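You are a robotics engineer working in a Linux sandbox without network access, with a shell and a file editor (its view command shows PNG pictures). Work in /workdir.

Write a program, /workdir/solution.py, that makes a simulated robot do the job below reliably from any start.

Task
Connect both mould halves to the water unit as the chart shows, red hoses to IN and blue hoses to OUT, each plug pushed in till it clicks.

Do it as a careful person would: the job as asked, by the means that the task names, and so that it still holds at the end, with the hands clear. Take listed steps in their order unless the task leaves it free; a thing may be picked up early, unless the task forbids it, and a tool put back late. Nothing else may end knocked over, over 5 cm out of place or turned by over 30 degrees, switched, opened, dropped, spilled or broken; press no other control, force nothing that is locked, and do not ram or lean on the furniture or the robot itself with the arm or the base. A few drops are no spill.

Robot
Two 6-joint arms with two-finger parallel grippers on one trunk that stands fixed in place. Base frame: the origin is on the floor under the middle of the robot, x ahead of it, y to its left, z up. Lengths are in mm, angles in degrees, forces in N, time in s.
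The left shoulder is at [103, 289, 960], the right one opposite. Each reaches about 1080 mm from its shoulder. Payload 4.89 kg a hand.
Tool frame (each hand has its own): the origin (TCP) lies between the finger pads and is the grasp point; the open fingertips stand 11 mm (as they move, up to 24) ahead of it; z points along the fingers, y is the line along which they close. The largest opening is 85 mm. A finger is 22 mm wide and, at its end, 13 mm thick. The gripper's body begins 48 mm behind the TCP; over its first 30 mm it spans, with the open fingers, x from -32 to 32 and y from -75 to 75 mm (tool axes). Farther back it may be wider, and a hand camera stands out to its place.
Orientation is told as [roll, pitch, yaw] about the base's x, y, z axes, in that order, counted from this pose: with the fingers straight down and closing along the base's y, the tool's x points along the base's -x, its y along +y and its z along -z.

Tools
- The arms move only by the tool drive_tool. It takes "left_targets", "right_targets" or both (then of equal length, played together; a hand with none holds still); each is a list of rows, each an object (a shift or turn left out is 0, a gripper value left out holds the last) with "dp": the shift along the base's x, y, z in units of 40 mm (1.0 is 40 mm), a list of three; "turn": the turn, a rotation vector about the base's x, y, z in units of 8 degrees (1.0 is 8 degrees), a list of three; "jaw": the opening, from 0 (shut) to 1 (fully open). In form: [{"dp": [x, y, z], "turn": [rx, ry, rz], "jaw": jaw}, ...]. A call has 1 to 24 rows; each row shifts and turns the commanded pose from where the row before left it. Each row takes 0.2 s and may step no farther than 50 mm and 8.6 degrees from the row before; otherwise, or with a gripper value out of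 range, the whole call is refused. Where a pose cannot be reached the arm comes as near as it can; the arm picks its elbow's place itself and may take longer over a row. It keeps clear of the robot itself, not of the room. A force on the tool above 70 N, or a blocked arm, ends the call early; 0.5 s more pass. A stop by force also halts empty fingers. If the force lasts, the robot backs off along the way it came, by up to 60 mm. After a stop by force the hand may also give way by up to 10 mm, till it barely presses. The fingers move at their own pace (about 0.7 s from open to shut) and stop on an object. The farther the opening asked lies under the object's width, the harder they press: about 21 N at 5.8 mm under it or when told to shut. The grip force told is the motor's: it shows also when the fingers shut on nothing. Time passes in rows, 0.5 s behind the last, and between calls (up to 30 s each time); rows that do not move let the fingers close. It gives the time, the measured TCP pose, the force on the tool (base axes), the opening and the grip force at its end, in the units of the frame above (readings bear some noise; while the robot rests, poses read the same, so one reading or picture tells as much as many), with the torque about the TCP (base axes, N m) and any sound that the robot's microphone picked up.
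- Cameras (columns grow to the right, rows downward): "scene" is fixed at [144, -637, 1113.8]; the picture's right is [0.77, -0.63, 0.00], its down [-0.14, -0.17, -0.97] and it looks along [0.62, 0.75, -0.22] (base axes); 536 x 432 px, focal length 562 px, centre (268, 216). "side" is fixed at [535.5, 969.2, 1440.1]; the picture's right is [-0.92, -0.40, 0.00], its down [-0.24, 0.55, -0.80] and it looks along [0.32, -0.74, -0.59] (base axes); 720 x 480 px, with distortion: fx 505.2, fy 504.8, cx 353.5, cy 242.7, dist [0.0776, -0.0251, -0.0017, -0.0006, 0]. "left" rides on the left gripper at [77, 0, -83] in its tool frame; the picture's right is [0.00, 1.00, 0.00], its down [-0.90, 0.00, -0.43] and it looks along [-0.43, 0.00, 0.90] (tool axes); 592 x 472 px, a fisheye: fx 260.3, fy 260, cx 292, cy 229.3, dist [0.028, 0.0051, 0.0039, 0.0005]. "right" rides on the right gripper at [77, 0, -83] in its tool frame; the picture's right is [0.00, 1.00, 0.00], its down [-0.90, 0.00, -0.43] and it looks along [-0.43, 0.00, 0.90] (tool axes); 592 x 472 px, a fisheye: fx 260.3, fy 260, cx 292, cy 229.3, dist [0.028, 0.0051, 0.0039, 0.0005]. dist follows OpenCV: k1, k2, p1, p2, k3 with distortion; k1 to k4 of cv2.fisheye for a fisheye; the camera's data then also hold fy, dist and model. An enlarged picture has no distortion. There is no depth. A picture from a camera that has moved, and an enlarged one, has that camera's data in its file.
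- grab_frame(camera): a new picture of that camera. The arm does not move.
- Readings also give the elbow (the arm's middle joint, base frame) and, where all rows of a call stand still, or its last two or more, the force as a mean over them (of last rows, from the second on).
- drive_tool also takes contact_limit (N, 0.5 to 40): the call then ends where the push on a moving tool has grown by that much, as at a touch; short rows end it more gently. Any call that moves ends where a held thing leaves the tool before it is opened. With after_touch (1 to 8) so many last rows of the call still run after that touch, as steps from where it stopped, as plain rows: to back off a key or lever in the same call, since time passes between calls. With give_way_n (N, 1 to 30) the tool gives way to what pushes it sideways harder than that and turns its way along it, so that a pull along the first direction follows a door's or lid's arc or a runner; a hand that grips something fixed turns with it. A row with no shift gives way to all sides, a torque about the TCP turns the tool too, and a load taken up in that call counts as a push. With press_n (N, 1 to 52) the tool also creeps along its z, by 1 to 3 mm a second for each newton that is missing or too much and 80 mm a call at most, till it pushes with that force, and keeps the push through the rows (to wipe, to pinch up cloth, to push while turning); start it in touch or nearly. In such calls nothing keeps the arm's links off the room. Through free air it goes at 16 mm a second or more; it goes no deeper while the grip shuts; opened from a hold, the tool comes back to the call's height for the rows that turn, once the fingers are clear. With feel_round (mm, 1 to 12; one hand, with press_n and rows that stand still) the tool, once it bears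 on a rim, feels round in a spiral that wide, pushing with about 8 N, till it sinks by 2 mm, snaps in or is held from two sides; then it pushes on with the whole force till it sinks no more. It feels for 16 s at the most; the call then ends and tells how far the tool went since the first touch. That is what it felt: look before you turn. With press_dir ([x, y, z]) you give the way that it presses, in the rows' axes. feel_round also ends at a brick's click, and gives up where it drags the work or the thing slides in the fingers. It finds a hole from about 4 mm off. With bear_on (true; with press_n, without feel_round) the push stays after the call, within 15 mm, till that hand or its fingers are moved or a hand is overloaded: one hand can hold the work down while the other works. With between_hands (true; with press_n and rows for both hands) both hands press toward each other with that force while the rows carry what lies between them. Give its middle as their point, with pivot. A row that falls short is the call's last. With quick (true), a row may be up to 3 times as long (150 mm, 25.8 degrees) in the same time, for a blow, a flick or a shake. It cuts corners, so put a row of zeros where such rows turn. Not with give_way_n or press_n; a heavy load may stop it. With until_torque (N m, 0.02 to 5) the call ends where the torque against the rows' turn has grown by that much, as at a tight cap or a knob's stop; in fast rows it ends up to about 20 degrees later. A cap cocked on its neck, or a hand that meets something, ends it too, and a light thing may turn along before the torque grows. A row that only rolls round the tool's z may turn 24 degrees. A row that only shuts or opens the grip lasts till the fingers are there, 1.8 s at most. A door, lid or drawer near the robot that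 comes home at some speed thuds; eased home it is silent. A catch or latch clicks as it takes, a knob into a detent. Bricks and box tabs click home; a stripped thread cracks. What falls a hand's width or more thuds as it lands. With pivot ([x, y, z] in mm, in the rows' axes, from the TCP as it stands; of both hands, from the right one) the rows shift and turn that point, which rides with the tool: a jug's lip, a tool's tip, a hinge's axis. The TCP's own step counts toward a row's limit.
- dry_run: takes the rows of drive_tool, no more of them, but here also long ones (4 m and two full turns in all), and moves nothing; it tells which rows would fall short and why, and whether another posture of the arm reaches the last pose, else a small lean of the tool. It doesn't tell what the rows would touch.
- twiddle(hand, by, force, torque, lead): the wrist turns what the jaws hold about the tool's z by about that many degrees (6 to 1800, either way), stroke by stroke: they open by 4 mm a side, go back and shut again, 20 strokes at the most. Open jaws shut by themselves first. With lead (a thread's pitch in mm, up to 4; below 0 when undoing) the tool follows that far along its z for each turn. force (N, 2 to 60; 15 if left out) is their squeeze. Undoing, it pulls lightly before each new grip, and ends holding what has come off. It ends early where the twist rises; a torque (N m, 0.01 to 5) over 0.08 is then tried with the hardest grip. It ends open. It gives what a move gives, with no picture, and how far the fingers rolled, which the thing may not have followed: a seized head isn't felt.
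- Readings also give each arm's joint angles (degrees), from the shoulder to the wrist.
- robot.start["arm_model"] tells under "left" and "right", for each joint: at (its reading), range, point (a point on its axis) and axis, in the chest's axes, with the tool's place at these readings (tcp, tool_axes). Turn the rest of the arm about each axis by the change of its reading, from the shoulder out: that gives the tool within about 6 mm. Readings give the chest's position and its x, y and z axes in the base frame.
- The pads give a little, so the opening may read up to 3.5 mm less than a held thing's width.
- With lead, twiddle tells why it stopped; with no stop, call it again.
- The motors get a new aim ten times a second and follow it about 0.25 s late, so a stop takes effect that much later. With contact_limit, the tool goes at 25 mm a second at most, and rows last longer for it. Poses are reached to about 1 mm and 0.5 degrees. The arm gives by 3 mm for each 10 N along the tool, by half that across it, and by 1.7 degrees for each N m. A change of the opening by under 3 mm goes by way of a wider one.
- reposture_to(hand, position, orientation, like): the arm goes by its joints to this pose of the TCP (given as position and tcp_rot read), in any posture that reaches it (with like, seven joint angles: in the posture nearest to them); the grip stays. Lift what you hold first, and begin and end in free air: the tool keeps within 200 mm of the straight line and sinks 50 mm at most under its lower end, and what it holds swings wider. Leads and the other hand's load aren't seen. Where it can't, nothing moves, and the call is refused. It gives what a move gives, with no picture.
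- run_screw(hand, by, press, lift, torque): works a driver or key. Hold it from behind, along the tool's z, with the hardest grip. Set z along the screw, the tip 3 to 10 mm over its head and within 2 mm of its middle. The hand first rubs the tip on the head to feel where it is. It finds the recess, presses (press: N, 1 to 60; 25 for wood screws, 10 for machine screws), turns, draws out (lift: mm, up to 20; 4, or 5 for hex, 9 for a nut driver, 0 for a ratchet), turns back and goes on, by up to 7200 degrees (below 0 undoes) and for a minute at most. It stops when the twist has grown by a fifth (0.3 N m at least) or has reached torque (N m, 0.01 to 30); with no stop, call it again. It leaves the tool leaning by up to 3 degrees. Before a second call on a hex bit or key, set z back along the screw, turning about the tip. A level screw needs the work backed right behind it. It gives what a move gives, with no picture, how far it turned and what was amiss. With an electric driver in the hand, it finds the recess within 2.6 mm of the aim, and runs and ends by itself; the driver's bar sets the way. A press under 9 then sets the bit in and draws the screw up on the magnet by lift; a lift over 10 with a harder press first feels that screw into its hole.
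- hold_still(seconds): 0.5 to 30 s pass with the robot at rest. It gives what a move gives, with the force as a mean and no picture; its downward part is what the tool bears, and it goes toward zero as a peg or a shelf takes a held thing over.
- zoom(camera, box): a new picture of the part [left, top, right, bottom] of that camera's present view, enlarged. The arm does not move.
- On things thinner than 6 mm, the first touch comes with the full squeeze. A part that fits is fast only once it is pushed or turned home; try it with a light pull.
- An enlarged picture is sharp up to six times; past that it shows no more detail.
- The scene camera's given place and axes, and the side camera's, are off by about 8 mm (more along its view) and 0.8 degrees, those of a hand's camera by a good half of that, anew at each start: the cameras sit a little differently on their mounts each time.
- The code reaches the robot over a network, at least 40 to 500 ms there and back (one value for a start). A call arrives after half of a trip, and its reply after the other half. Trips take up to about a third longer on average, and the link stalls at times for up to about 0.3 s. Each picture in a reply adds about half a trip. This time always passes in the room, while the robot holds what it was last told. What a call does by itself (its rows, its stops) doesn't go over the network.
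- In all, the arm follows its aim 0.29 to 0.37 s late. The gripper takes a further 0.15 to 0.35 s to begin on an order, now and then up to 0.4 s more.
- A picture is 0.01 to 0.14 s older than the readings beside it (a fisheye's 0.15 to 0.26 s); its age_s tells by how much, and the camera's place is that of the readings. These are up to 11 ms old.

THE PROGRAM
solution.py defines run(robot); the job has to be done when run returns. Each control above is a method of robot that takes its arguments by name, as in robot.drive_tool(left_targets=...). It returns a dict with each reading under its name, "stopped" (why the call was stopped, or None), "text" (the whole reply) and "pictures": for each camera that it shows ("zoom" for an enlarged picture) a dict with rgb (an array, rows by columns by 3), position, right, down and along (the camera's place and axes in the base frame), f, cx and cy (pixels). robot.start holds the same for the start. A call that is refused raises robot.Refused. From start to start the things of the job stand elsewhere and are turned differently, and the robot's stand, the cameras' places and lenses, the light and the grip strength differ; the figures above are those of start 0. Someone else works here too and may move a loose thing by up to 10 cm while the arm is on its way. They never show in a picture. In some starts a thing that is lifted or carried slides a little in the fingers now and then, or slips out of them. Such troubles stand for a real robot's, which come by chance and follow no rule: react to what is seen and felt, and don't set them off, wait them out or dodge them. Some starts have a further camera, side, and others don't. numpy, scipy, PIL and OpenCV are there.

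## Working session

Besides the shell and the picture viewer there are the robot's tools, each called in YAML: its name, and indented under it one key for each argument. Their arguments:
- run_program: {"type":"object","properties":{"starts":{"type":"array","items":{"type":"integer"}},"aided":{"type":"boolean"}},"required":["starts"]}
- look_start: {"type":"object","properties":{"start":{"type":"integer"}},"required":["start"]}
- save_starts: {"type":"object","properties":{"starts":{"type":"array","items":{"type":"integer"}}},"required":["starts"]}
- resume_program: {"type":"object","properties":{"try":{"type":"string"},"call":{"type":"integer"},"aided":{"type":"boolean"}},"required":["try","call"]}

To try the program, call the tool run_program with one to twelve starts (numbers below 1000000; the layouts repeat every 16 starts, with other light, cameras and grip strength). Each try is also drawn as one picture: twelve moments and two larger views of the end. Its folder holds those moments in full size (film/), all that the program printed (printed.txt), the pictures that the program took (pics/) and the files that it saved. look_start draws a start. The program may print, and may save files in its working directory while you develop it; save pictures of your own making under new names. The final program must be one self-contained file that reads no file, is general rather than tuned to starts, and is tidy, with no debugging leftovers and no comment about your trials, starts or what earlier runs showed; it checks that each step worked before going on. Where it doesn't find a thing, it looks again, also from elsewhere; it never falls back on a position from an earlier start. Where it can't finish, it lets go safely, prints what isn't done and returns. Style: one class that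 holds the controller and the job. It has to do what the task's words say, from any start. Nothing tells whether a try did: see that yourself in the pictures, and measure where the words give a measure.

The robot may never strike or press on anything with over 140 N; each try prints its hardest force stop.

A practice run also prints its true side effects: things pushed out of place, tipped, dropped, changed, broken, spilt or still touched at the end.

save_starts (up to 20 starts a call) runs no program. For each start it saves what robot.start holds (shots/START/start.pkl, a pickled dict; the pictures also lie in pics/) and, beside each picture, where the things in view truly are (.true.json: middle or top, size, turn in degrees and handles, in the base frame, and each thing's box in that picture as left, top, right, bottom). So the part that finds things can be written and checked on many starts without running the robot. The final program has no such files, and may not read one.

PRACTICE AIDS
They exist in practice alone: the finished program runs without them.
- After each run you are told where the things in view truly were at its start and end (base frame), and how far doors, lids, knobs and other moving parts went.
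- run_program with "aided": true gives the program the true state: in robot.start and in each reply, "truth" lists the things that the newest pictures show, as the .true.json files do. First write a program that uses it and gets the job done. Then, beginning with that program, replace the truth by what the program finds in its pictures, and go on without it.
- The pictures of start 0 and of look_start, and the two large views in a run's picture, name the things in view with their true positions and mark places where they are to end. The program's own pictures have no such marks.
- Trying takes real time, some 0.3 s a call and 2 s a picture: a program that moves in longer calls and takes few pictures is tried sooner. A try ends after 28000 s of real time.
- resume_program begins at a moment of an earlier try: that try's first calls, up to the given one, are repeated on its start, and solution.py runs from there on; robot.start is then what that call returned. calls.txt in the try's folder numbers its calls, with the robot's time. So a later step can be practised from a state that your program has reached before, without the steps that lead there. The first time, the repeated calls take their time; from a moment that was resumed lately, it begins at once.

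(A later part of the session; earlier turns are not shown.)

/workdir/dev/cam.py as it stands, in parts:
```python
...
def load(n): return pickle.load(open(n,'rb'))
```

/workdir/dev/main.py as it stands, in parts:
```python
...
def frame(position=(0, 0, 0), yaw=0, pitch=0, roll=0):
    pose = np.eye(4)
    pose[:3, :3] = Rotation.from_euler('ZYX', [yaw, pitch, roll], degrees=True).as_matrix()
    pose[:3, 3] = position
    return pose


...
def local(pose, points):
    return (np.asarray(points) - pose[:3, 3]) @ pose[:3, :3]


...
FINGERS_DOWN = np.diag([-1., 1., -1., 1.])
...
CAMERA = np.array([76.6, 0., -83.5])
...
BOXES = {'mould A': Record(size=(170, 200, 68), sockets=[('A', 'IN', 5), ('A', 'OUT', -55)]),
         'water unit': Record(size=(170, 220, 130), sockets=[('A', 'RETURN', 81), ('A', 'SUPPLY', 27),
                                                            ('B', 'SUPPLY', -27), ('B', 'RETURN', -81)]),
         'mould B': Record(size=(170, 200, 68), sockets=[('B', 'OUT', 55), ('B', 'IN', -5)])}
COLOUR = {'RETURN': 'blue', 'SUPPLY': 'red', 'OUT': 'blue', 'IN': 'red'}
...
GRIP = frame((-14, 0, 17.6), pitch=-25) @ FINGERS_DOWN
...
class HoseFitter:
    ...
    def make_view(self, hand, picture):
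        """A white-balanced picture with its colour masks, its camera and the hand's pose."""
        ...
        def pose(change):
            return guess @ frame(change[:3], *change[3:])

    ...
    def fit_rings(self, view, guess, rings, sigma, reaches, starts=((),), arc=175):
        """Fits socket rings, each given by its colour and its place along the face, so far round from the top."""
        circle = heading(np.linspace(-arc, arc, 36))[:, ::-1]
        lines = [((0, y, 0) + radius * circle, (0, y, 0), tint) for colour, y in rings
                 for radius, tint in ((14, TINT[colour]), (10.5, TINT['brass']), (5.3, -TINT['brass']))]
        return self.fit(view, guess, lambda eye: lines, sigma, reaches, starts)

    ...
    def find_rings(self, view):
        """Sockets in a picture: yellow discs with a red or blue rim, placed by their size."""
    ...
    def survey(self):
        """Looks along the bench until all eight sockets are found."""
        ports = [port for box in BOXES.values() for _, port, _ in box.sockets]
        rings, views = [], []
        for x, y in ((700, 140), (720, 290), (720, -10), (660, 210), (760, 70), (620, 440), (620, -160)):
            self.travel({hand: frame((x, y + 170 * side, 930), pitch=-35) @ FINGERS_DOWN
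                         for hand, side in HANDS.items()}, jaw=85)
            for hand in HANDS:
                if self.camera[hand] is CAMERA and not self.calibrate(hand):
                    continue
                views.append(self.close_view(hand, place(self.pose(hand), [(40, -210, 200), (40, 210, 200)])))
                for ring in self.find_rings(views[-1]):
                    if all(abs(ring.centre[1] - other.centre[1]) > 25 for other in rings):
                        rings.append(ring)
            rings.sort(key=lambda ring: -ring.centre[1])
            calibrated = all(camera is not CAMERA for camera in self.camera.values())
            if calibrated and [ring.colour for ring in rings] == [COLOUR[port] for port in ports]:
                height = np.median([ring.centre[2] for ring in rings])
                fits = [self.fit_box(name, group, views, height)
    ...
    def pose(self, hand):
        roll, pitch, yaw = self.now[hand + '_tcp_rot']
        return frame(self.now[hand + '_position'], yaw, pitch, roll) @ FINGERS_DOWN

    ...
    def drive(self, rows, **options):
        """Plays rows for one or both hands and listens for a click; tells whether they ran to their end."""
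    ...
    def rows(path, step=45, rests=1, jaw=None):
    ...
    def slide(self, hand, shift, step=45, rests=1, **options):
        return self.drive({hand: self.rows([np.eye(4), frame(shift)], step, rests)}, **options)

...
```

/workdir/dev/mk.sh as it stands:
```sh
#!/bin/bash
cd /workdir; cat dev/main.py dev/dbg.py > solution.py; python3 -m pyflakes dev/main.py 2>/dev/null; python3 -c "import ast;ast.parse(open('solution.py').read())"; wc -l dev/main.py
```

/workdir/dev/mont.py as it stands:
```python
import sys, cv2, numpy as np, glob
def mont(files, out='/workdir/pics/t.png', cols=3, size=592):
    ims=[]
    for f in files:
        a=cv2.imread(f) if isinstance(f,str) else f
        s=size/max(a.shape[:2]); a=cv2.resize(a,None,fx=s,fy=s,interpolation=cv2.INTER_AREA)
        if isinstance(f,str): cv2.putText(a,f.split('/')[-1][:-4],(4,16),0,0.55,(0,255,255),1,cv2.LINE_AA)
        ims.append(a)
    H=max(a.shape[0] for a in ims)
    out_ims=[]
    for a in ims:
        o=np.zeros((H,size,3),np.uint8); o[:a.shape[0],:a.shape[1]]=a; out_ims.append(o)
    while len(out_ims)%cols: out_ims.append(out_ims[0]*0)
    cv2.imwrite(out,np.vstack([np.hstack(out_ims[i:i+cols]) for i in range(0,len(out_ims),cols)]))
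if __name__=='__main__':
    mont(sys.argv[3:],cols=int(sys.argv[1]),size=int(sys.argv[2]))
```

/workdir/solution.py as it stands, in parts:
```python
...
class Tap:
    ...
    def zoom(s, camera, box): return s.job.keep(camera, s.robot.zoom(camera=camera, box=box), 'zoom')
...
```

run_program:
  starts: [0,1,2]
  aided: true

```text
start 0: the program ran to its end; ended at 29 s after 23 calls; force stops 0; side effects: none; picture: runs/009_start0/film.png
truly, at the start (base frame, mm): red hose middle [629.0, 321.0, 745.0]; red hose plug middle [699.0, 127.0, 749.0], turned -138.0 degrees; red hose plug middle [673.0, 522.0, 749.0], turned -34.0 degrees; blue hose middle [771.0, 367.0, 745.0]; blue hose plug middle [811.0, 194.0, 749.0], turned -145.0 degrees; blue hose plug middle [831.0, 535.0, 749.0], turned -41.0 degrees; red hose middle [724.0, -90.0, 745.0]; red hose plug middle [781.0, 108.0, 749.0], turned -38.0 degrees; red hose plug middle [780.0, -288.0, 749.0], turned -142.0 degrees; blue hose middle [781.0, -81.0, 745.0]; blue hose plug middle [818.0, 94.0, 749.0], turned -34.0 degrees; blue hose plug middle [844.0, -247.0, 749.0], turned -138.0 degrees
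truly, at the end (base frame, mm): red hose middle [629.0, 321.0, 745.0]; red hose plug middle [699.0, 127.0, 749.0], turned -138.0 degrees; red hose plug middle [673.0, 522.0, 749.0], turned -34.0 degrees; blue hose middle [771.0, 367.0, 745.0]; blue hose plug middle [811.0, 194.0, 749.0], turned -145.0 degrees; blue hose plug middle [831.0, 535.0, 749.0], turned -41.0 degrees; red hose middle [724.0, -90.0, 745.0]; red hose plug middle [781.0, 108.0, 749.0], turned -38.0 degrees; red hose plug middle [780.0, -288.0, 749.0], turned -142.0 degrees; blue hose middle [781.0, -81.0, 745.0]; blue hose plug middle [818.0, 94.0, 749.0], turned -34.0 degrees; blue hose plug middle [844.0, -247.0, 749.0], turned -138.0 degrees; water unit middle [948.0, 140.0, 805.0], turned -90.0 degrees; mould half middle [968.0, -90.0, 780.0], turned -92.0 degrees
Stopped: the sockets were not found
Not connected: all sockets
t=28 pics=16 tries=0

start 1: the program ran to its end; ended at 31 s after 23 calls; force stops 0; side effects: none; picture: runs/009_start1/film.png
truly, at the start (base frame, mm): red hose middle [622.0, 305.0, 745.0]; red hose plug middle [682.0, 108.0, 749.0], turned -141.0 degrees; red hose plug middle [675.0, 504.0, 749.0], turned -37.0 degrees; blue hose middle [759.0, 380.0, 745.0]; blue hose plug middle [808.0, 208.0, 749.0], turned -143.0 degrees; blue hose plug middle [811.0, 550.0, 749.0], turned -39.0 degrees; red hose middle [719.0, -155.0, 745.0]; red hose plug middle [744.0, 49.0, 749.0], turned -29.0 degrees; red hose plug middle [806.0, -342.0, 749.0], turned -133.0 degrees; blue hose middle [750.0, -51.0, 748.0]; blue hose plug middle [798.0, 122.0, 749.0], turned -37.0 degrees; blue hose plug middle [800.0, -220.0, 749.0], turned -142.0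 degrees
truly, at the end (base frame, mm): red hose middle [622.0, 305.0, 745.0]; red hose plug middle [682.0, 108.0, 749.0], turned -141.0 degrees; red hose plug middle [675.0, 504.0, 749.0], turned -37.0 degrees; blue hose middle [759.0, 380.0, 745.0]; blue hose plug middle [808.0, 208.0, 749.0], turned -143.0 degrees; blue hose plug middle [811.0, 550.0, 749.0], turned -39.0 degrees; red hose middle [719.0, -155.0, 745.0]; red hose plug middle [744.0, 49.0, 749.0], turned -29.0 degrees; red hose plug middle [806.0, -342.0, 749.0], turned -133.0 degrees; blue hose middle [750.0, -51.0, 748.0]; blue hose plug middle [798.0, 122.0, 749.0], turned -37.0 degrees; blue hose plug middle [800.0, -220.0, 749.0], turned -142.0 degrees; water unit middle [948.0, 140.0, 805.0], turned -90.0 degrees; mould half middle [969.0, -99.0, 780.0], turned -97.0 degrees
Stopped: the sockets were not found
Not connected: all sockets
t=30 pics=16 tries=0

start 2: the program ran to its end; ended at 37 s after 23 calls; force stops 0; side effects: none; picture: runs/009_start2/film.png
truly, at the start (base frame, mm): red hose middle [682.0, 312.0, 745.0]; red hose plug middle [711.0, 108.0, 749.0], turned -150.0 degrees; red hose plug middle [765.0, 500.0, 749.0], turned -46.0 degrees; blue hose middle [767.0, 320.0, 745.0]; blue hose plug middle [798.0, 145.0, 749.0], turned -148.0 degrees; blue hose plug middle [835.0, 485.0, 749.0], turned -44.0 degrees; red hose middle [699.0, -168.0, 745.0]; red hose plug middle [752.0, 31.0, 749.0], turned -37.0 degrees; red hose plug middle [759.0, -365.0, 749.0], turned -141.0 degrees; blue hose middle [781.0, -170.0, 745.0]; blue hose plug middle [824.0, 3.0, 749.0], turned -36.0 degrees; blue hose plug middle [837.0, -339.0, 749.0], turned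 -140.0 degrees
truly, at the end (base frame, mm): red hose middle [682.0, 312.0, 745.0]; red hose plug middle [711.0, 108.0, 749.0], turned -150.0 degrees; red hose plug middle [765.0, 500.0, 749.0], turned -46.0 degrees; blue hose middle [767.0, 320.0, 745.0]; blue hose plug middle [798.0, 145.0, 749.0], turned -148.0 degrees; blue hose plug middle [835.0, 485.0, 749.0], turned -44.0 degrees; red hose middle [699.0, -168.0, 745.0]; red hose plug middle [752.0, 31.0, 749.0], turned -37.0 degrees; red hose plug middle [759.0, -365.0, 749.0], turned -141.0 degrees; blue hose middle [781.0, -170.0, 745.0]; blue hose plug middle [824.0, 3.0, 749.0], turned -36.0 degrees; blue hose plug middle [837.0, -339.0, 749.0], turned -140.0 degrees; water unit middle [948.0, 90.0, 805.0], turned -90.0 degrees; mould half middle [910.0, -148.0, 780.0], turned -90.0 degrees; mould half middle [908.0, 318.0, 780.0], turned -90.0 degrees
Stopped: the sockets were not found
Not connected: all sockets
t=36 pics=16 tries=0
```

```bash
cd /workdir; python3 dev/mont.py 4 480 $(ls runs/009_start0/pics/*zoom.png | head -8); cd dev; cat > ld.py <<'E'
from main import *
from cam import load
class Fake:
    def __init__(s,st): s.start=st
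def get(f):
    x=load(f); j=HoseFitter(Fake(x['read'])); j.camera[x['hand']]=x['camera']; j.boxes=x['boxes']; j.table=x['table']
    j.sockets=[Record(name=f'{port} {side}', side=side, port=port, colour=COLOUR[port], box=name, y=y, filled=f'{port} {side}' in x['filled'],latched=False,tries=0) for name, box in BOXES.items() for side, port, y in box.sockets]
    return j,j.make_view(x['hand'],x['pic']),x
E
python3 -c "
from ld import *
for i in range(1,9):
    j,v,x=get('../runs/009_start0/v%03d.pkl'%i); print(i,v.focal,x['camera'],[(r.colour,r.centre.round()) for r in j.find_rings(v)])
"
```

```text
1 [377.4 377.4] [ 76.6   0.  -83.5] [('blue', array([836., 332., 781.])), ('red', array([840., 391., 781.])), ('red', array([858., 123., 779.])), ('blue', array([855.,  71., 780.])), ('red', array([857., 176., 779.])), ('blue', array([856., 230., 780.]))]
2 [260.3 260.3] [ 77.73996763  -6.1632751  -77.85673393] [('red', array([835., 382., 780.])), ('blue', array([847., 327., 770.])), ('red', array([853., 121., 778.])), ('red', array([853., 173., 778.]))]
3 [377.4 377.4] [ 76.6   0.  -83.5] [('red', array([864., 112., 781.])), ('red', array([866., 166., 780.])), ('blue', array([864.,  59., 781.])), ('red', array([880., -89., 782.])), ('blue', array([879., -30., 784.]))]
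4 [268.1 268.1] [ 83.67157666  -2.69265662 -84.20288735] [('red', array([868., -90., 782.]))]
5 [260.3 260.3] [ 77.73996763  -6.1632751  -77.85673393] [('red', array([835., 389., 779.])), ('blue', array([837., 330., 775.])), ('red', array([858., 174., 774.]))]
6 [268.1 268.1] [ 83.67157666  -2.69265662 -84.20288735] [('red', array([842., 378., 779.])), ('red', array([853., 112., 782.])), ('red', array([855., 164., 781.])), ('red', array([873., -85., 781.]))]
7 [260.3 260.3] [ 77.73996763  -6.1632751  -77.85673393] [('red', array([839., 380., 776.])), ('red', array([852., 114., 778.])), ('red', array([851., 166., 779.])), ('red', array([873., -84., 776.]))]
8 [268.1 268.1] [ 83.67157666  -2.69265662 -84.20288735] [('red', array([871., -98., 781.]))]
```

View /workdir/pics/t.png

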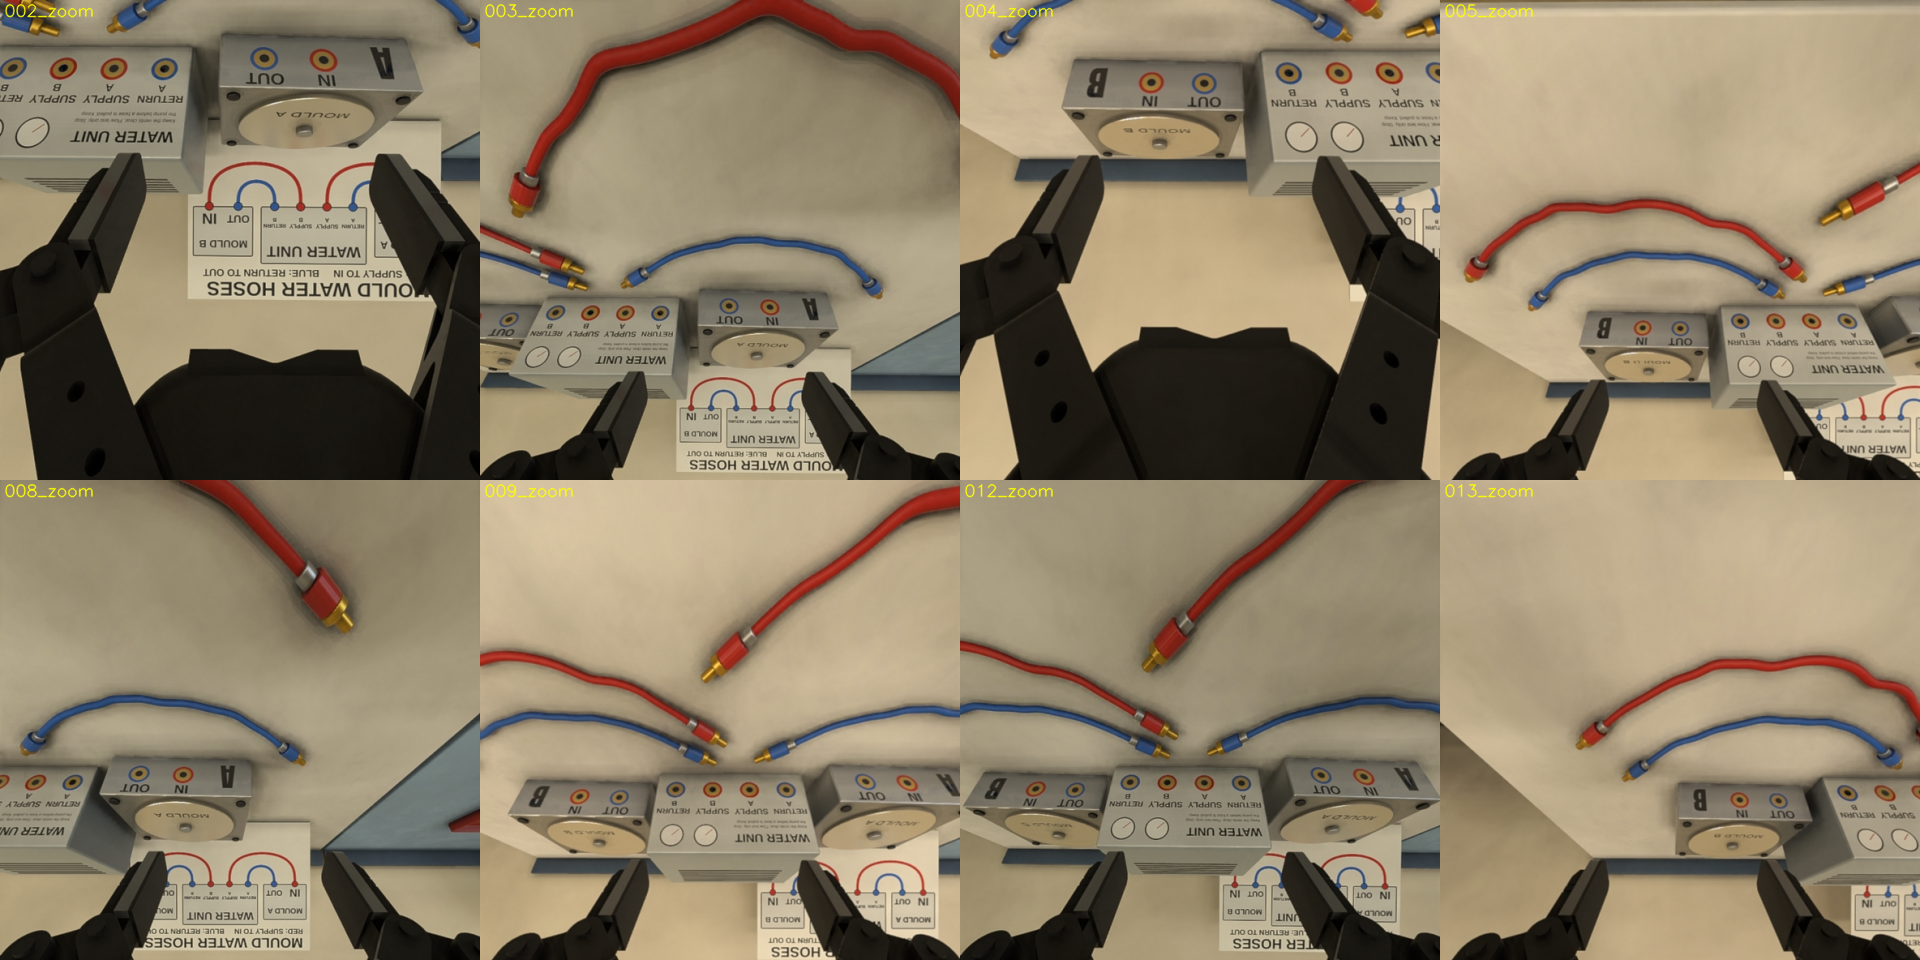

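```bash
cd /workdir/dev && python3 - <<'E'
s=open('main.py').read()
s=s.replace("frame((x, y + 170 * side, 930), pitch=-35)","frame((x, y + 160 * side, 905), pitch=-35)")
s=s.replace("[(40, -210, 200), (40, 210, 200)]","[(-45, -190, 190), (-45, 190, 190)]")
s=s.replace("((700, 140), (720, 290), (720, -10), (660, 210), (760, 70), (620, 440), (620, -160))","((710, 140), (720, 280), (720, 0), (680, 200), (740, 80), (660, 420), (660, -140))")
open('main.py','w').write(s)
E
./mk.sh
```

```text
808 dev/main.py
```

run_program:
  starts: [0,2]
  aided: true

```text
start 0: the program ran to its end; ended at 691 s after 329 calls; force stops 0; side effects: none; picture: runs/010_start0/film.png
truly, at the start (base frame, mm): red hose middle [629.0, 321.0, 745.0]; red hose plug middle [699.0, 127.0, 749.0], turned -138.0 degrees; red hose plug middle [673.0, 522.0, 749.0], turned -34.0 degrees; blue hose middle [771.0, 367.0, 745.0]; blue hose plug middle [811.0, 194.0, 749.0], turned -145.0 degrees; blue hose plug middle [831.0, 535.0, 749.0], turned -41.0 degrees; red hose middle [724.0, -90.0, 745.0]; red hose plug middle [781.0, 108.0, 749.0], turned -38.0 degrees; red hose plug middle [780.0, -288.0, 749.0], turned -142.0 degrees; blue hose middle [781.0, -81.0, 745.0]; blue hose plug middle [818.0, 94.0, 749.0], turned -34.0 degrees; blue hose plug middle [844.0, -247.0, 749.0], turned -138.0 degrees
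truly, at the end (base frame, mm): red hose middle [736.0, 275.0, 760.0]; red hose plug middle [851.0, 167.0, 772.0], turned -90.0 degrees; red hose plug middle [833.0, 386.0, 771.0], turned -93.0 degrees; blue hose middle [740.0, 270.0, 767.0]; blue hose plug middle [851.0, 220.0, 772.0], turned -89.0 degrees; blue hose plug middle [831.0, 326.0, 772.0], turned -94.0 degrees; red hose middle [721.0, -11.0, 752.0]; red hose plug middle [851.0, 113.0, 772.0], turned -90.0 degrees; red hose plug middle [742.0, -204.0, 749.0], turned -146.0 degrees; blue hose middle [736.0, -41.0, 754.0]; blue hose plug middle [851.0, 59.0, 772.0], turned -90.0 degrees; blue hose plug middle [767.0, -200.0, 748.0], turned -138.0 degrees; mould half middle [968.0, -90.0, 780.0], turned -92.0 degrees; water unit middle [948.0, 140.0, 805.0], turned -90.0 degrees
miss; miss; miss; OUT B: there is no room for the fingers
OUT B: there is no room for the fingers
IN B: there is no room for the fingers
OUT B: there is no room for the fingers
IN B: there is no room for the fingers
OUT B: there is no room for the fingers
IN B: there is no room for the fingers
OUT B: there is no room for the fingers
IN B: there is no room for the fingers
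OUT B: there is no room for the fingers
IN B: there is no room for the fingers
OUT B: there is no room for the fingers
IN B: there is no room for the fingers
OUT B: there is no room for the fingers
IN B: there is no room for the fingers
OUT B: there is no room for the fingers
IN B: there is no room for the fingers
OUT B: there is no room for the fingers
Not connected: OUT B, IN B
t=691 pics=94 tries=24

start 2: the program ran to its end; ended at 640 s after 253 calls; force stops 0; side effects: none; picture: runs/010_start2/film.png
truly, at the start (base frame, mm): red hose middle [682.0, 312.0, 745.0]; red hose plug middle [711.0, 108.0, 749.0], turned -150.0 degrees; red hose plug middle [765.0, 500.0, 749.0], turned -46.0 degrees; blue hose middle [767.0, 320.0, 745.0]; blue hose plug middle [798.0, 145.0, 749.0], turned -148.0 degrees; blue hose plug middle [835.0, 485.0, 749.0], turned -44.0 degrees; red hose middle [699.0, -168.0, 745.0]; red hose plug middle [752.0, 31.0, 749.0], turned -37.0 degrees; red hose plug middle [759.0, -365.0, 749.0], turned -141.0 degrees; blue hose middle [781.0, -170.0, 745.0]; blue hose plug middle [824.0, 3.0, 749.0], turned -36.0 degrees; blue hose plug middle [837.0, -339.0, 749.0], turned -140.0 degrees
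truly, at the end (base frame, mm): red hose middle [724.0, 215.0, 762.0]; red hose plug middle [851.0, 117.0, 772.0], turned -90.0 degrees; red hose plug middle [811.0, 323.0, 772.0], turned -90.0 degrees; blue hose middle [731.0, 204.0, 763.0]; blue hose plug middle [851.0, 171.0, 771.0], turned -88.0 degrees; blue hose plug middle [811.0, 263.0, 771.0], turned -91.0 degrees; red hose middle [727.0, -40.0, 760.0]; red hose plug middle [851.0, 63.0, 772.0], turned -91.0 degrees; red hose plug middle [813.0, -154.0, 772.0], turned -90.0 degrees; blue hose middle [732.0, -36.0, 760.0]; blue hose plug middle [851.0, 10.0, 772.0], turned -92.0 degrees; blue hose plug middle [813.0, -94.0, 772.0], turned -89.0 degrees; mould half middle [908.0, 318.0, 780.0], turned -90.0 degrees; mould half middle [910.0, -148.0, 780.0], turned -90.0 degrees; water unit middle [948.0, 90.0, 805.0], turned -90.0 degrees; hose chart middle [1150.0, 437.0, 873.0], turned -87.0 degrees
RETURN A: there is no room for the fingers
RETURN A: there is no room for the fingers
miss; RETURN A: there is no room for the fingers
RETURN A: there is no room for the fingers
OUT A: there is no room for the fingers
OUT A: there is no room for the fingers
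All eight plugs are clicked in.
t=639 pics=63 tries=14
```

```bash
cd /workdir; head -75 runs/010_start0/log.txt | cut -c1-230
```

```text
   2.8 survey 4 {'mould A': [845.5, 381.0, 772.9, -2.9], 'water unit': [864.8, 140.4, 770.6, -0.5], 'mould B': [881.0, -87.8, 774.4, -2.4]} [[1.1, -6.2, 5.7], [7.1, -2.7, -0.7]]
   7.1 jobs v006 IN A [672, 522, 54] | SUPPLY A [696, 131, -52] | SUPPLY B [783, 105, 50] | IN B [780, -287, -52] | OUT A [829, 535, 46] | RETURN A [808, 197, -56] | RETURN B [820, 91, 56] | OUT B [845, -248, -48]
   7.1 CHOSE RETURN A left room 11.0 free 22.4 open 35 yaw -32 True
  20.4    drv l 4 15 [797.1, 207.3, 811.3] [0.0, -24.8, -31.8] F [-0.5, -0.5, -0.6] w 35.0 0.0 
  20.4  hover v007 q 0.91 d [4.9, 2.0, -1.4, 0.9, 0.4] at [812.2, 194.0, 748.3, -55.1, 0.4] err [0.7, 1.0, -0.7, -0.1, 0.4] tilt 90
  23.5    drv l 3 8 [799.9, 204.2, 772.7] [-0.2, -25.4, -31.2] F [0.6, 0.1, 0.2] w 35.0 0.1 
  25.9    drv l 8 4 [801.2, 204.7, 766.1] [-0.2, -25.4, -31.2] F [0.4, 0.1, 0.1] w 35.0 0.2 stopped in row 8 (left hand): the force on the tool changed by as much as was asked; the commanded pose now lies on the row's line, as far
  27.6    drv l 2  [801.3, 203.6, 767.0] [-0.1, -25.5, -31.3] F [-0.3, -0.1, 2.3] w 18.1 20.7 
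  32.9    drv l 8 15 [799.5, 224.5, 786.3] [0.1, -24.7, -0.5] F [0.0, -0.4, -0.2] w 17.8 20.8 
  32.9  held v008 q 0.77 d [2.0, 0.1, -0.5, -1.0, 1.0] at [815.8, 224.8, 770.2, -1.5, 1.2] err [0.8, -0.2, 1.2, 0.5, 1.2] tilt 89
  32.9  ring q 0.95 d [-0.2, -0.6, 1.7] at [865.2, 220.8, 772.3, -0.5] tip [-21.5, 3.1, -2.7]
  35.1    drv l 2 15 [797.0, 222.1, 789.7] [0.1, -26.0, 0.3] F [-0.1, -0.3, -0.5] w 17.8 20.8 
  35.1  held v009 q 0.71 d [2.0, -0.0, -0.7, -0.0, -0.8] at [816.1, 221.5, 770.8, -0.7, -0.8] err [2.1, 0.5, -0.2, 0.3, -0.8] tilt 91
  35.1  ring q 0.91 d [-0.3, 0.6, -0.8] at [864.9, 221.5, 771.4, -0.5] tip [-20.8, -0.5, -0.3]
  37.4    drv l 2 15 [796.2, 219.1, 788.5] [0.0, -25.3, 0.8] F [0.3, -0.6, -0.5] w 17.8 20.8 
  39.0    drv l 1 8 [816.6, 218.7, 790.1] [0.0, -25.2, 0.8] F [0.1, -0.1, 0.5] w 17.8 20.4 
  41.0    drv l 14 7 [818.6, 217.9, 788.7] [0.1, -24.9, 0.7] F [-0.7, 0.0, 0.8] w 17.8 21.2 stopped in row 7 (left hand): the force on the tool changed by as much as was asked; the commanded pose now lies on the row's line, as far
  41.0  enter depth 0.4
  42.7    drv l 4  [796.5, 218.1, 789.5] [0.0, -25.2, 0.6] F [0.5, 0.4, 0.0] w 17.8 21.0 
  42.7  held v010 q 0.82 d [0.6, -0.0, -0.4, -0.4, -0.6] at [815.0, 217.8, 769.5, -0.7, -0.6] err [2.0, -0.2, -0.5, -0.7, -0.6] tilt 90
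  42.7  ring q 0.92 d [-0.5, -1.0, 0.8] at [865.0, 220.4, 771.3, -0.5] tip [-21.9, -3.1, -1.6]
  44.9    drv l 2 15 [795.7, 221.1, 791.7] [-0.4, -24.7, 0.9] F [-0.6, 0.4, -0.2] w 17.8 20.2 
  44.9  held v011 q 0.75 d [-0.1, 0.1, 0.1, 0.5, 0.1] at [814.2, 222.8, 771.9, -0.2, -0.1] err [1.2, 0.8, -1.1, 0.8, -0.1] tilt 90
  44.9  ring q 0.90 d [-0.9, 1.4, -0.2] at [864.1, 221.8, 771.1, -0.5] tip [-21.9, 0.8, 0.8]
  47.0    drv l 2 15 [795.1, 220.7, 790.0] [0.0, -24.4, 0.7] F [-0.6, 1.2, -0.1] w 17.8 21.0 
  48.5    drv l 1 8 [812.8, 219.1, 791.1] [0.0, -24.4, 0.7] F [0.0, -0.1, -0.6] w 17.8 21.1 
  52.1    drv l 14 7 [826.3, 220.7, 792.0] [0.1, -24.3, 0.8] F [-3.9, 1.3, -0.7] w 17.3 20.4 
  52.1  enter depth 9.2
  55.6    drv l 13 28 [835.1, 221.3, 790.1] [0.1, -23.8, 0.7] F [-17.2, -0.6, 0.8] w 17.3 21.0  heard: snap
  57.6    drv l 6  [835.0, 221.1, 789.8] [0.2, -24.2, 0.8] F [-3.0, 2.3, -2.7] w 17.3 20.8 
  59.4    drv l 5  [834.9, 221.2, 789.8] [0.0, -24.4, 0.8] F [4.5, 0.6, -3.5] w 17.3 20.0 
  61.0    drv l 4  [834.8, 221.3, 789.7] [0.0, -24.7, 0.7] F [6.9, -1.5, -3.6] w 17.3 20.4 
  62.2    drv l 2  [834.8, 221.2, 789.8] [0.0, -24.7, 0.7] F [5.6, 0.1, -3.0] w 17.3 20.7 
  62.2  fast True clicked True
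  64.1    drv l 2  [834.9, 221.2, 789.8] [0.0, -24.7, 0.7] F [-0.2, -0.6, -0.2] w 27.9 0.0 
  66.1    drv l 1 25 [814.1, 223.0, 815.3] [0.0, -24.7, 0.7] F [0.1, 0.1, 0.4] w 27.9 0.1 
  68.0    drv l 5  [814.7, 221.6, 925.8] [0.0, -24.4, 0.7] F [0.3, 0.9, 0.3] w 27.9 0.0 
  71.5 jobs v013 IN A [673, 522, 54] | SUPPLY A [697, 132, -52] | SUPPLY B [782, 106, 52] | IN B [780, -287, -54] | OUT A [769, 480, 46] | RETURN B [816, 95, 56] | OUT B [843, -247, -46]
  71.5 CHOSE SUPPLY A left room 119.1 free 28.4 open 28 yaw -52 True
  83.5    drv l 4 15 [686.4, 142.3, 814.2] [0.1, -25.3, -52.0] F [0.3, -0.1, -0.4] w 27.5 0.0 
  83.5  hover v014 q 0.98 d [4.6, 0.1, 0.5, 3.8, 0.5] at [699.5, 128.1, 750.2, -48.2, 0.5] err [-0.4, 1.1, 1.2, -0.2, 0.5] tilt 90
  87.1    drv l 3 8 [689.0, 138.4, 773.9] [0.1, -25.3, -48.3] F [0.3, 0.8, 1.2] w 27.5 0.0 
  90.1    drv l 8 4 [688.7, 138.1, 765.9] [0.1, -25.3, -48.3] F [-0.1, 0.1, 0.7] w 27.5 0.0 
  91.7    drv l 2  [688.9, 138.1, 766.3] [0.0, -24.9, -48.3] F [0.2, -0.4, 1.4] w 18.1 21.0 
 100.9    drv l 10 15 [802.0, 168.1, 788.3] [0.0, -25.1, -0.3] F [0.0, -0.4, 0.5] w 18.1 21.0 
 100.9  held v015 q 0.77 d [0.4, 0.1, 0.3, -0.1, 0.6] at [816.1, 167.2, 771.2, -0.4, 0.5] err [-0.9, 0.2, 0.2, 0.6, 0.5] tilt 90
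 100.9  ring q 0.93 d [-1.2, -0.2, 0.9] at [863.9, 167.2, 771.5, -0.5] tip [-19.8, -0.4, -0.5]
 102.9    drv l 2 15 [799.3, 168.0, 789.2] [-0.1, -25.5, -0.4] F [0.6, -0.9, 0.3] w 18.1 20.5 
 104.4    drv l 1 8 [817.0, 169.3, 790.1] [-0.1, -25.5, -0.4] F [-0.3, -0.1, 0.1] w 18.1 20.5 
 106.8    drv l 14 7 [821.2, 167.3, 790.1] [-0.2, -25.8, -0.5] F [-0.9, -3.0, 2.0] w 18.1 20.8 stopped in row 9 (left hand): the force on the tool changed by as much as was asked; the commanded pose now lies on the row's line, as 
 106.8  enter depth -0.1
 108.4    drv l 4  [798.9, 169.9, 786.8] [-0.1, -25.6, -0.5] F [0.6, -0.3, 0.0] w 18.1 20.9 
 108.4  held v016 q 0.82 d [0.2, -0.0, -0.1, -0.1, -0.3] at [812.6, 169.9, 769.8, -0.6, -0.3] err [-2.4, 0.8, 0.8, 0.4, -0.3] tilt 91
 108.4  ring q 0.91 d [-1.3, 0.2, 1.0] at [863.7, 167.6, 771.6, -0.5] tip [-23.1, 1.8, -1.6]
 110.4    drv l 2 15 [800.6, 167.9, 789.0] [0.3, -25.2, -0.6] F [0.0, -0.7, -0.7] w 18.1 21.2 
 110.4  held v017 q 0.81 d [-0.3, 0.0, 0.2, -0.1, 0.3] at [815.3, 166.6, 772.5, -0.8, 0.4] err [-0.7, -0.4, 1.5, 0.2, 0.4] tilt 90
 110.4  ring q 0.96 d [0.0, -1.2, 1.0] at [863.7, 166.4, 772.6, -0.5] tip [-20.4, -0.3, -0.3]
 112.3    drv l 2 15 [797.6, 167.7, 788.6] [-0.2, -25.7, 0.2] F [0.2, -0.2, 0.5] w 18.1 20.6 
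 113.9    drv l 1 8 [816.2, 168.0, 788.9] [-0.1, -25.5, 0.0] F [0.1, -0.6, 0.5] w 18.1 20.8 
 117.6    drv l 14 7 [828.4, 166.4, 788.7] [-0.1, -25.5, 0.0] F [-4.1, -0.5, -0.3] w 18.1 21.2 
 117.6  enter depth 8.8
 121.0    drv l 13 28 [835.4, 166.4, 790.1] [-0.1, -24.5, -0.1] F [-22.2, 0.4, 3.4] w 18.1 20.3  heard: snap
 123.2    drv l 7  [835.2, 166.3, 789.8] [0.0, -25.1, 0.1] F [-3.1, 0.9, -2.2] w 18.1 20.6 
 125.0    drv l 5  [835.2, 166.5, 789.8] [-0.2, -25.4, -0.1] F [2.4, -2.5, -5.4] w 18.1 20.7 
 126.7    drv l 4  [835.1, 166.5, 789.8] [-0.3, -25.5, 0.0] F [7.6, -2.1, -5.9] w 18.1 20.5 
 127.9    drv l 2  [835.1, 166.6, 789.8] [-0.3, -25.5, 0.0] F [7.3, -2.4, -6.3] w 18.1 21.2 
 127.9  fast True clicked True
 129.9    drv l 2  [835.1, 166.5, 789.8] [-0.3, -25.5, 0.0] F [-0.1, 0.1, 0.2] w 27.9 0.0 
 132.0    drv l 1 25 [813.2, 168.1, 815.0] [-0.3, -25.5, 0.0] F [0.0, 0.6, -0.9] w 27.9 0.0 
 133.8    drv l 5  [812.0, 167.1, 923.8] [-0.3, -25.5, 0.0] F [-0.1, 0.3, 0.1] w 27.9 0.0 
 137.3 jobs v019 IN A [657, 479, 78] | SUPPLY B [780, 105, 52] | IN B [778, -286, -54] | OUT A [768, 479, 46] | RETURN B [817, 92, 54] | OUT B [842, -247, -46]
 137.3 CHOSE RETURN B left room 4.2 free 3.0 open 26 yaw 46 True
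 149.3    drv l 4 15 [809.9, 79.9, 814.3] [0.1, -25.0, 46.0] F [0.7, 0.1, 0.8] w 25.8 0.1 
 149.3  hover v020 q 1.00 d [1.5, 0.2, -0.2, 2.5, 0.6] at [817.6, 93.1, 749.4, 56.5, 0.6] err [-0.9, -0.1, 0.4, 0.5, 0.6] tilt 90
 150.9    drv l 2  [809.9, 79.9, 814.5] [0.1, -25.0, 46.0] F [0.2, 0.3, -0.3] w 29.3 0.1 
```

View /workdir/runs/010_start2/film.png

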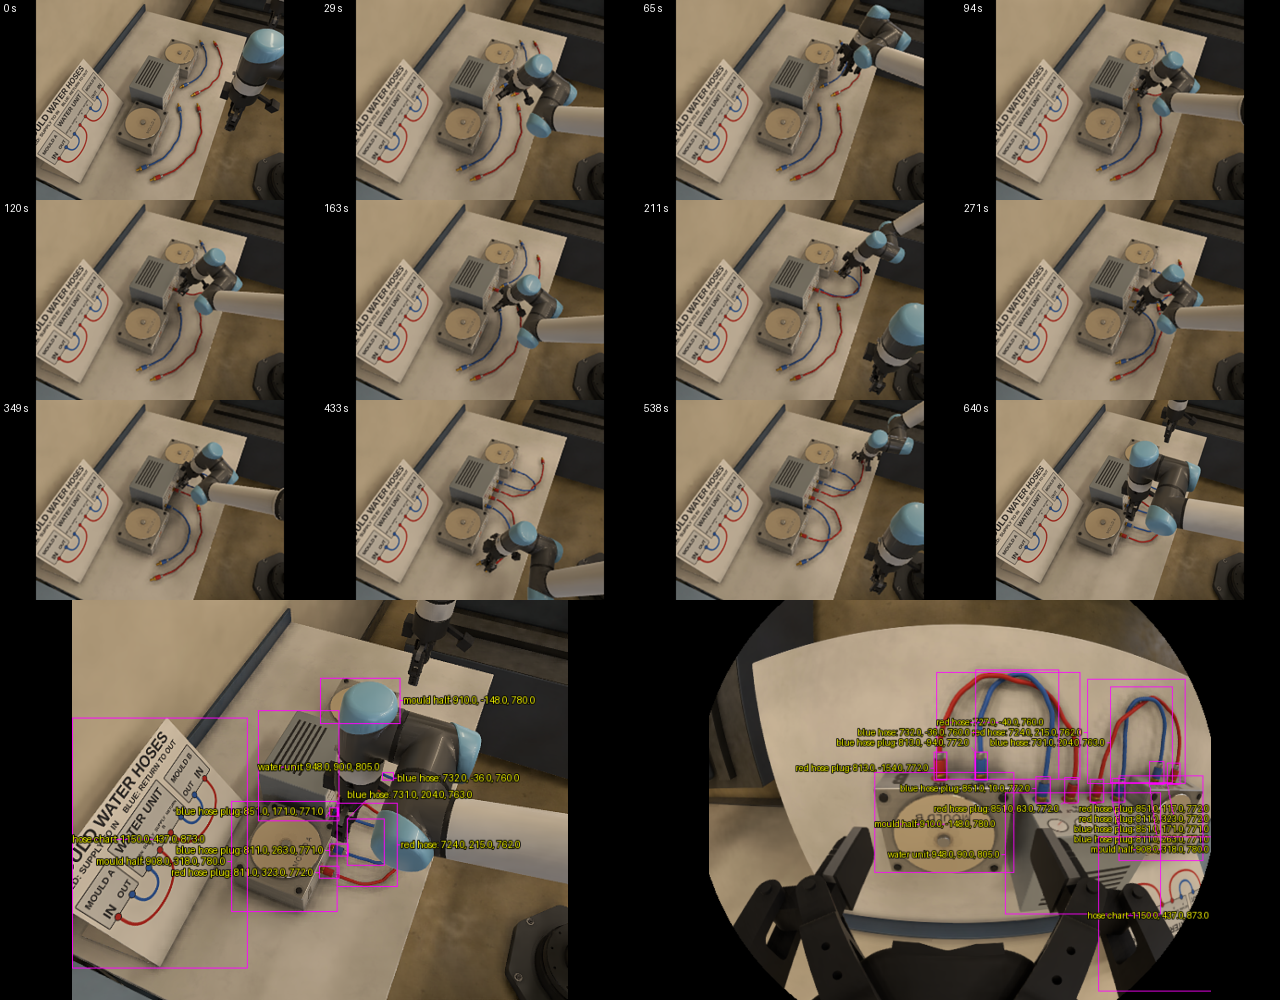

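```bash
cd /workdir; head -22 runs/010_start0/calls.txt | cut -c1-150; grep -m2 "stopped in row" runs/010_start0/log.txt; cat dev/main.py > solution.py; cat >> solution.py <<'E'

def r1(x): return np.round(np.array(x, float), 1).tolist()
def run(robot):
    j = HoseFitter(robot); h='left'
    j.camera[h] = CAMERA + [1.1, -6.2, 5.7]
    lens = None
    def see(tag):
        v = j.make_view(h, robot.zoom(camera=h, box=[245, 228, 365, 348])['pictures']['zoom'])
        m, q = j.fit_rings(v, frame((865, 221, 772)), [('blue', 0)], (2, 5, 5), (3, 2, 1), [(), (0, 4), (0, -4), (0, 0, 4), (0, 0, -4)], arc=110)
        d = local(v.tool, m[:3, 3]) - j.camera[h]; d = d / np.linalg.norm(d) * 178
        T = np.linalg.inv(GRIP)[:3, :3].T @ d
        print('%-14s' % tag, 'ring', r1(-T[1:]), 'read', j.now[h+'_position'], j.now[h+'_tcp_rot'], 'pic', r1(v.tool[:3, 3]), r1(Rotation.from_matrix((v.tool@FINGERS_DOWN)[:3,:3]).as_euler('xyz', degrees=True)))
    see('start'); see('again')
    for i in range(3): j.drive({h: [{'dp': [0, 0, 0]}] * 2}); see('zero')
    for i in range(4): j.slide(h, np.array([0, 0.3 * (-1) ** i, 0])); see('y %+.1f' % (0.3 * (-1) ** i))
    for i in range(4): j.slide(h, np.array([0, 0.3 * (-1) ** i, 0]), contact_limit=15); see('cl y %+.1f' % (0.3 * (-1) ** i))
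    for i in range(6): j.slide(h, np.array([0, -3 * (-1) ** i, 0])); see('y %+.1f' % (-3 * (-1) ** i))
    for i in range(6): j.drive({h: j.rows([frame(), frame((10, 0, 0)), frame()], step=2, rests=2)}); see('x there+back')
    for i in range(6): j.drive({h: j.rows([frame(), frame((10, 0, 0)), frame()], step=2, rests=2)}, contact_limit=8); see('cl there+back')
E
```

```text
1 2.8 s drive_tool
2 3.0 s zoom
3 3.5 s zoom
4 4.0 s zoom
5 4.4 s zoom
6 7.1 s drive_tool
7 7.2 s grab_frame
8 7.5 s grab_frame
9 14.8 s drive_tool
10 20.4 s drive_tool
11 20.6 s zoom
12 23.5 s drive_tool
13 25.9 s drive_tool
14 27.6 s drive_tool
15 32.9 s drive_tool
16 33.1 s zoom
17 35.1 s drive_tool
18 35.3 s zoom
19 37.4 s drive_tool
20 39.0 s drive_tool
21 41.0 s drive_tool
22 42.7 s drive_tool
  25.9    drv l 8 4 [801.2, 204.7, 766.1] [-0.2, -25.4, -31.2] F [0.4, 0.1, 0.1] w 35.0 0.2 stopped in row 8 (left hand): the force on the tool changed by as much as was asked; the commanded pose now lies on the row's line, as far along as the tool got
  41.0    drv l 14 7 [818.6, 217.9, 788.7] [0.1, -24.9, 0.7] F [-0.7, 0.0, 0.8] w 17.8 21.2 stopped in row 7 (left hand): the force on the tool changed by as much as was asked; the commanded pose now lies on the row's line, as far along as the tool got
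```

resume_program:
  try: "runs/010_start0"
  call: 17

```text
start 0: the program ran to its end; ended at 106 s after 60 calls; force stops 0; side effects: return a plug is still touched; picture: runs/011_start0/film.png
truly, at the start (base frame, mm): red hose middle [629.0, 321.0, 745.0]; red hose plug middle [699.0, 127.0, 749.0], turned -138.0 degrees; red hose plug middle [673.0, 522.0, 749.0], turned -34.0 degrees; blue hose middle [771.0, 367.0, 745.0]; blue hose plug middle [811.0, 194.0, 749.0], turned -145.0 degrees; blue hose plug middle [831.0, 535.0, 749.0], turned -41.0 degrees; red hose middle [724.0, -90.0, 745.0]; red hose plug middle [781.0, 108.0, 749.0], turned -38.0 degrees; red hose plug middle [780.0, -288.0, 749.0], turned -142.0 degrees; blue hose middle [781.0, -81.0, 745.0]; blue hose plug middle [818.0, 94.0, 749.0], turned -34.0 degrees; blue hose plug middle [844.0, -247.0, 749.0], turned -138.0 degrees
truly, at the end (base frame, mm): red hose middle [629.0, 321.0, 745.0]; red hose plug middle [699.0, 127.0, 749.0], turned -138.0 degrees; red hose plug middle [673.0, 522.0, 749.0], turned -34.0 degrees; blue hose middle [720.0, 326.0, 753.0]; blue hose plug middle [818.0, 218.0, 771.0], turned -90.0 degrees; blue hose plug middle [776.0, 480.0, 749.0], turned -48.0 degrees; red hose middle [724.0, -90.0, 745.0]; red hose plug middle [781.0, 108.0, 749.0], turned -38.0 degrees; red hose plug middle [780.0, -288.0, 749.0], turned -142.0 degrees; blue hose middle [781.0, -81.0, 745.0]; blue hose plug middle [818.0, 94.0, 749.0], turned -34.0 degrees; blue hose plug middle [844.0, -247.0, 749.0], turned -138.0 degrees; water unit middle [948.0, 140.0, 805.0], turned -90.0 degrees; mould half middle [930.0, 377.0, 780.0], turned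 -92.0 degrees; mould half middle [968.0, -90.0, 780.0], turned -92.0 degrees; hose chart middle [1157.0, 423.0, 873.0], turned -90.0 degrees
0.7] pic [798.3, 216.9, 789.4] [-0.1, -26.1, 0.6]
cl y +0.3      ring [-8.8, 55.7] read [798.4, 218.3, 788.3] [0.0, -26.0, 0.7] pic [798.6, 217.0, 788.2] [0.1, -26.1, 0.5]
cl y -0.3      ring [-8.8, 55.7] read [798.4, 218.3, 788.3] [0.0, -26.0, 0.7] pic [798.6, 217.0, 788.3] [0.1, -26.1, 0.5]
y -3.0         ring [-11.7, 56.4] read [798.9, 214.5, 788.9] [0.0, -26.0, 0.7] pic [800.1, 215.3, 788.9] [-0.0, -26.0, 0.6]
y +3.0         ring [-9.1, 55.9] read [798.8, 216.4, 787.7] [0.0, -26.0, 0.7] pic [799.6, 217.7, 788.9] [0.1, -26.1, 0.7]
y -3.0         ring [-11.9, 56.1] read [799.6, 214.9, 788.9] [0.0, -26.0, 0.7] pic [799.3, 214.0, 788.1] [0.0, -26.1, 0.5]
y +3.0         ring [-7.8, 55.8] read [798.9, 218.2, 789.8] [0.0, -26.0, 0.7] pic [798.7, 218.0, 788.0] [0.0, -26.0, 0.7]
y -3.0         ring [-10.8, 55.7] read [798.6, 215.2, 789.4] [0.0, -26.0, 0.7] pic [798.8, 215.1, 788.8] [0.0, -26.1, 0.6]
y +3.0         ring [-7.9, 56.5] read [798.0, 218.9, 789.5] [0.0, -26.0, 0.7] pic [799.4, 219.4, 789.9] [-0.0, -26.1, 0.6]
x there+back   ring [-8.4, 56.7] read [798.1, 218.5, 789.8] [0.0, -26.0, 0.7] pic [799.5, 219.0, 790.1] [-0.0, -26.1, 0.6]
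x there+back   ring [-9.4, 55.8] read [799.2, 216.9, 788.1] [0.0, -26.0, 0.7] pic [799.8, 217.6, 789.3] [0.0, -26.1, 0.6]
x there+back   ring [-8.8, 55.9] read [799.6, 217.5, 788.6] [0.0, -26.0, 0.7] pic [798.5, 217.9, 789.0] [-0.0, -26.0, 0.7]
x there+back   ring [-7.7, 55.4] read [799.0, 217.8, 787.7] [0.0, -26.0, 0.7] pic [799.3, 218.6, 789.1] [-0.0, -26.0, 0.6]
x there+back   ring [-8.6, 56.9] read [799.4, 218.2, 789.0] [0.0, -26.0, 0.7] pic [799.6, 217.6, 789.4] [0.0, -26.0, 0.6]
x there+back   ring [-8.8, 56.3] read [798.5, 218.2, 788.9] [0.0, -26.0, 0.7] pic [798.7, 217.4, 788.6] [0.1, -26.0, 0.6]
cl there+back  ring [-9.1, 56.2] read [798.2, 217.9, 789.0] [0.0, -26.0, 0.7] pic [798.4, 217.1, 788.6] [0.1, -26.0, 0.6]
cl there+back  ring [-9.1, 56.5] read [798.6, 217.8, 789.1] [0.0, -26.0, 0.7] pic [798.8, 217.1, 788.7] [0.1, -26.0, 0.6]
cl there+back  ring [-9.1, 56.1] read [798.0, 217.9, 788.9] [0.0, -26.0, 0.7] pic [798.2, 217.1, 788.6] [0.1, -26.0, 0.6]
cl there+back  ring [-7.7, 56.1] read [797.4, 218.6, 788.3] [0.0, -26.0, 0.7] pic [798.7, 218.2, 789.5] [-0.0, -26.1, 0.6]
cl there+back  ring [-7.9, 55.6] read [797.7, 218.4, 787.8] [0.0, -26.0, 0.7] pic [799.4, 219.9, 789.8] [-0.1, -26.1, 0.7]
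cl there+back  ring [-8.3, 56.8] read [798.3, 217.8, 788.6] [0.0, -26.0, 0.7] pic [800.0, 218.0, 789.1] [0.0, -26.0, 0.6]
```

```bash
cd /workdir; head -12 runs/011_start0/printed.txt
```

```text
start          ring [-6.1, 56.3] read [798.0, 220.9, 788.6] [0.0, -26.1, 0.6] pic [798.1, 221.4, 789.6] [-0.1, -26.0, 0.8]
again          ring [-6.0, 56.2] read [798.0, 220.9, 788.6] [0.0, -26.1, 0.6] pic [798.0, 221.4, 789.5] [-0.1, -26.0, 0.8]
zero           ring [-6.0, 56.3] read [798.0, 220.9, 788.5] [0.0, -26.0, 0.7] pic [798.1, 221.5, 789.6] [-0.2, -26.0, 0.8]
zero           ring [-6.0, 56.3] read [798.0, 220.9, 788.5] [0.0, -26.0, 0.7] pic [798.0, 221.5, 789.6] [-0.1, -26.0, 0.8]
zero           ring [-6.0, 56.3] read [798.0, 220.9, 788.5] [0.0, -26.0, 0.7] pic [798.0, 221.4, 789.6] [-0.2, -26.0, 0.8]
y +0.3         ring [-6.0, 56.3] read [798.0, 220.9, 788.5] [0.0, -26.0, 0.7] pic [798.0, 221.5, 789.6] [-0.2, -26.0, 0.8]
y -0.3         ring [-6.8, 56.3] read [798.5, 218.7, 789.1] [0.0, -26.0, 0.7] pic [798.0, 218.7, 788.6] [-0.1, -26.1, 0.6]
y +0.3         ring [-7.4, 56.1] read [797.4, 218.3, 788.2] [0.0, -26.0, 0.7] pic [798.4, 219.3, 789.6] [-0.0, -26.1, 0.6]
y -0.3         ring [-8.2, 55.7] read [797.1, 217.0, 789.2] [0.0, -26.0, 0.7] pic [796.8, 219.1, 789.0] [0.1, -26.0, 0.6]
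cl y +0.3      ring [-8.8, 56.7] read [798.6, 217.4, 789.1] [0.0, -26.0, 0.7] pic [798.3, 216.8, 789.4] [-0.1, -26.1, 0.6]
cl y -0.3      ring [-8.8, 56.7] read [798.7, 217.4, 789.1] [0.0, -26.0, 0.7] pic [798.3, 216.9, 789.4] [-0.1, -26.1, 0.6]
cl y +0.3      ring [-8.8, 55.7] read [798.4, 218.3, 788.3] [0.0, -26.0, 0.7] pic [798.6, 217.0, 788.2] [0.1, -26.1, 0.5]
```

```bash
cd /workdir; cat dev/main.py > solution.py; cat >> solution.py <<'E'

def run(robot):
    import pickle
    j = HoseFitter(robot); h='left'
    rng = np.random.default_rng(1)
    cmd = j.pose(h); out = []
    def go(tag, goal, **k):
        nonlocal cmd
        j.drive({h: j.rows([cmd, goal], step=k.pop('step', 45), rests=k.pop('rests', 1))}, **k); cmd = goal
        p = j.pose(h)
        out.append((tag, p[:3, 3] - cmd[:3, 3], Rotation.from_matrix(p[:3, :3] @ cmd[:3, :3].T).as_rotvec(degrees=True)))
    home = frame((700, 220, 930)) @ GRIP
    go('home', home, rests=3)
    for i in range(14):
        go('away', frame((700 + rng.uniform(-40, 20), 220 + (-1) ** i * 60, 930), (-1) ** i * 45) @ GRIP)
        go('big', home, contact_limit=15)
        if i % 2: go('rest', cmd, rests=5)
        else: go('cl', cmd, rests=1)
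        for k in range(4): go('s%d' % k, frame(rng.normal(0, 1, 3)) @ home, contact_limit=15)
        go('fwd', frame((18, 0, 0)) @ cmd, contact_limit=8, rests=0)
        go('fwd2', frame((5, 0, 0)) @ cmd, contact_limit=8, step=1)
    pickle.dump(out, open('e.pkl', 'wb'))
E
```

```text
(no output)
```

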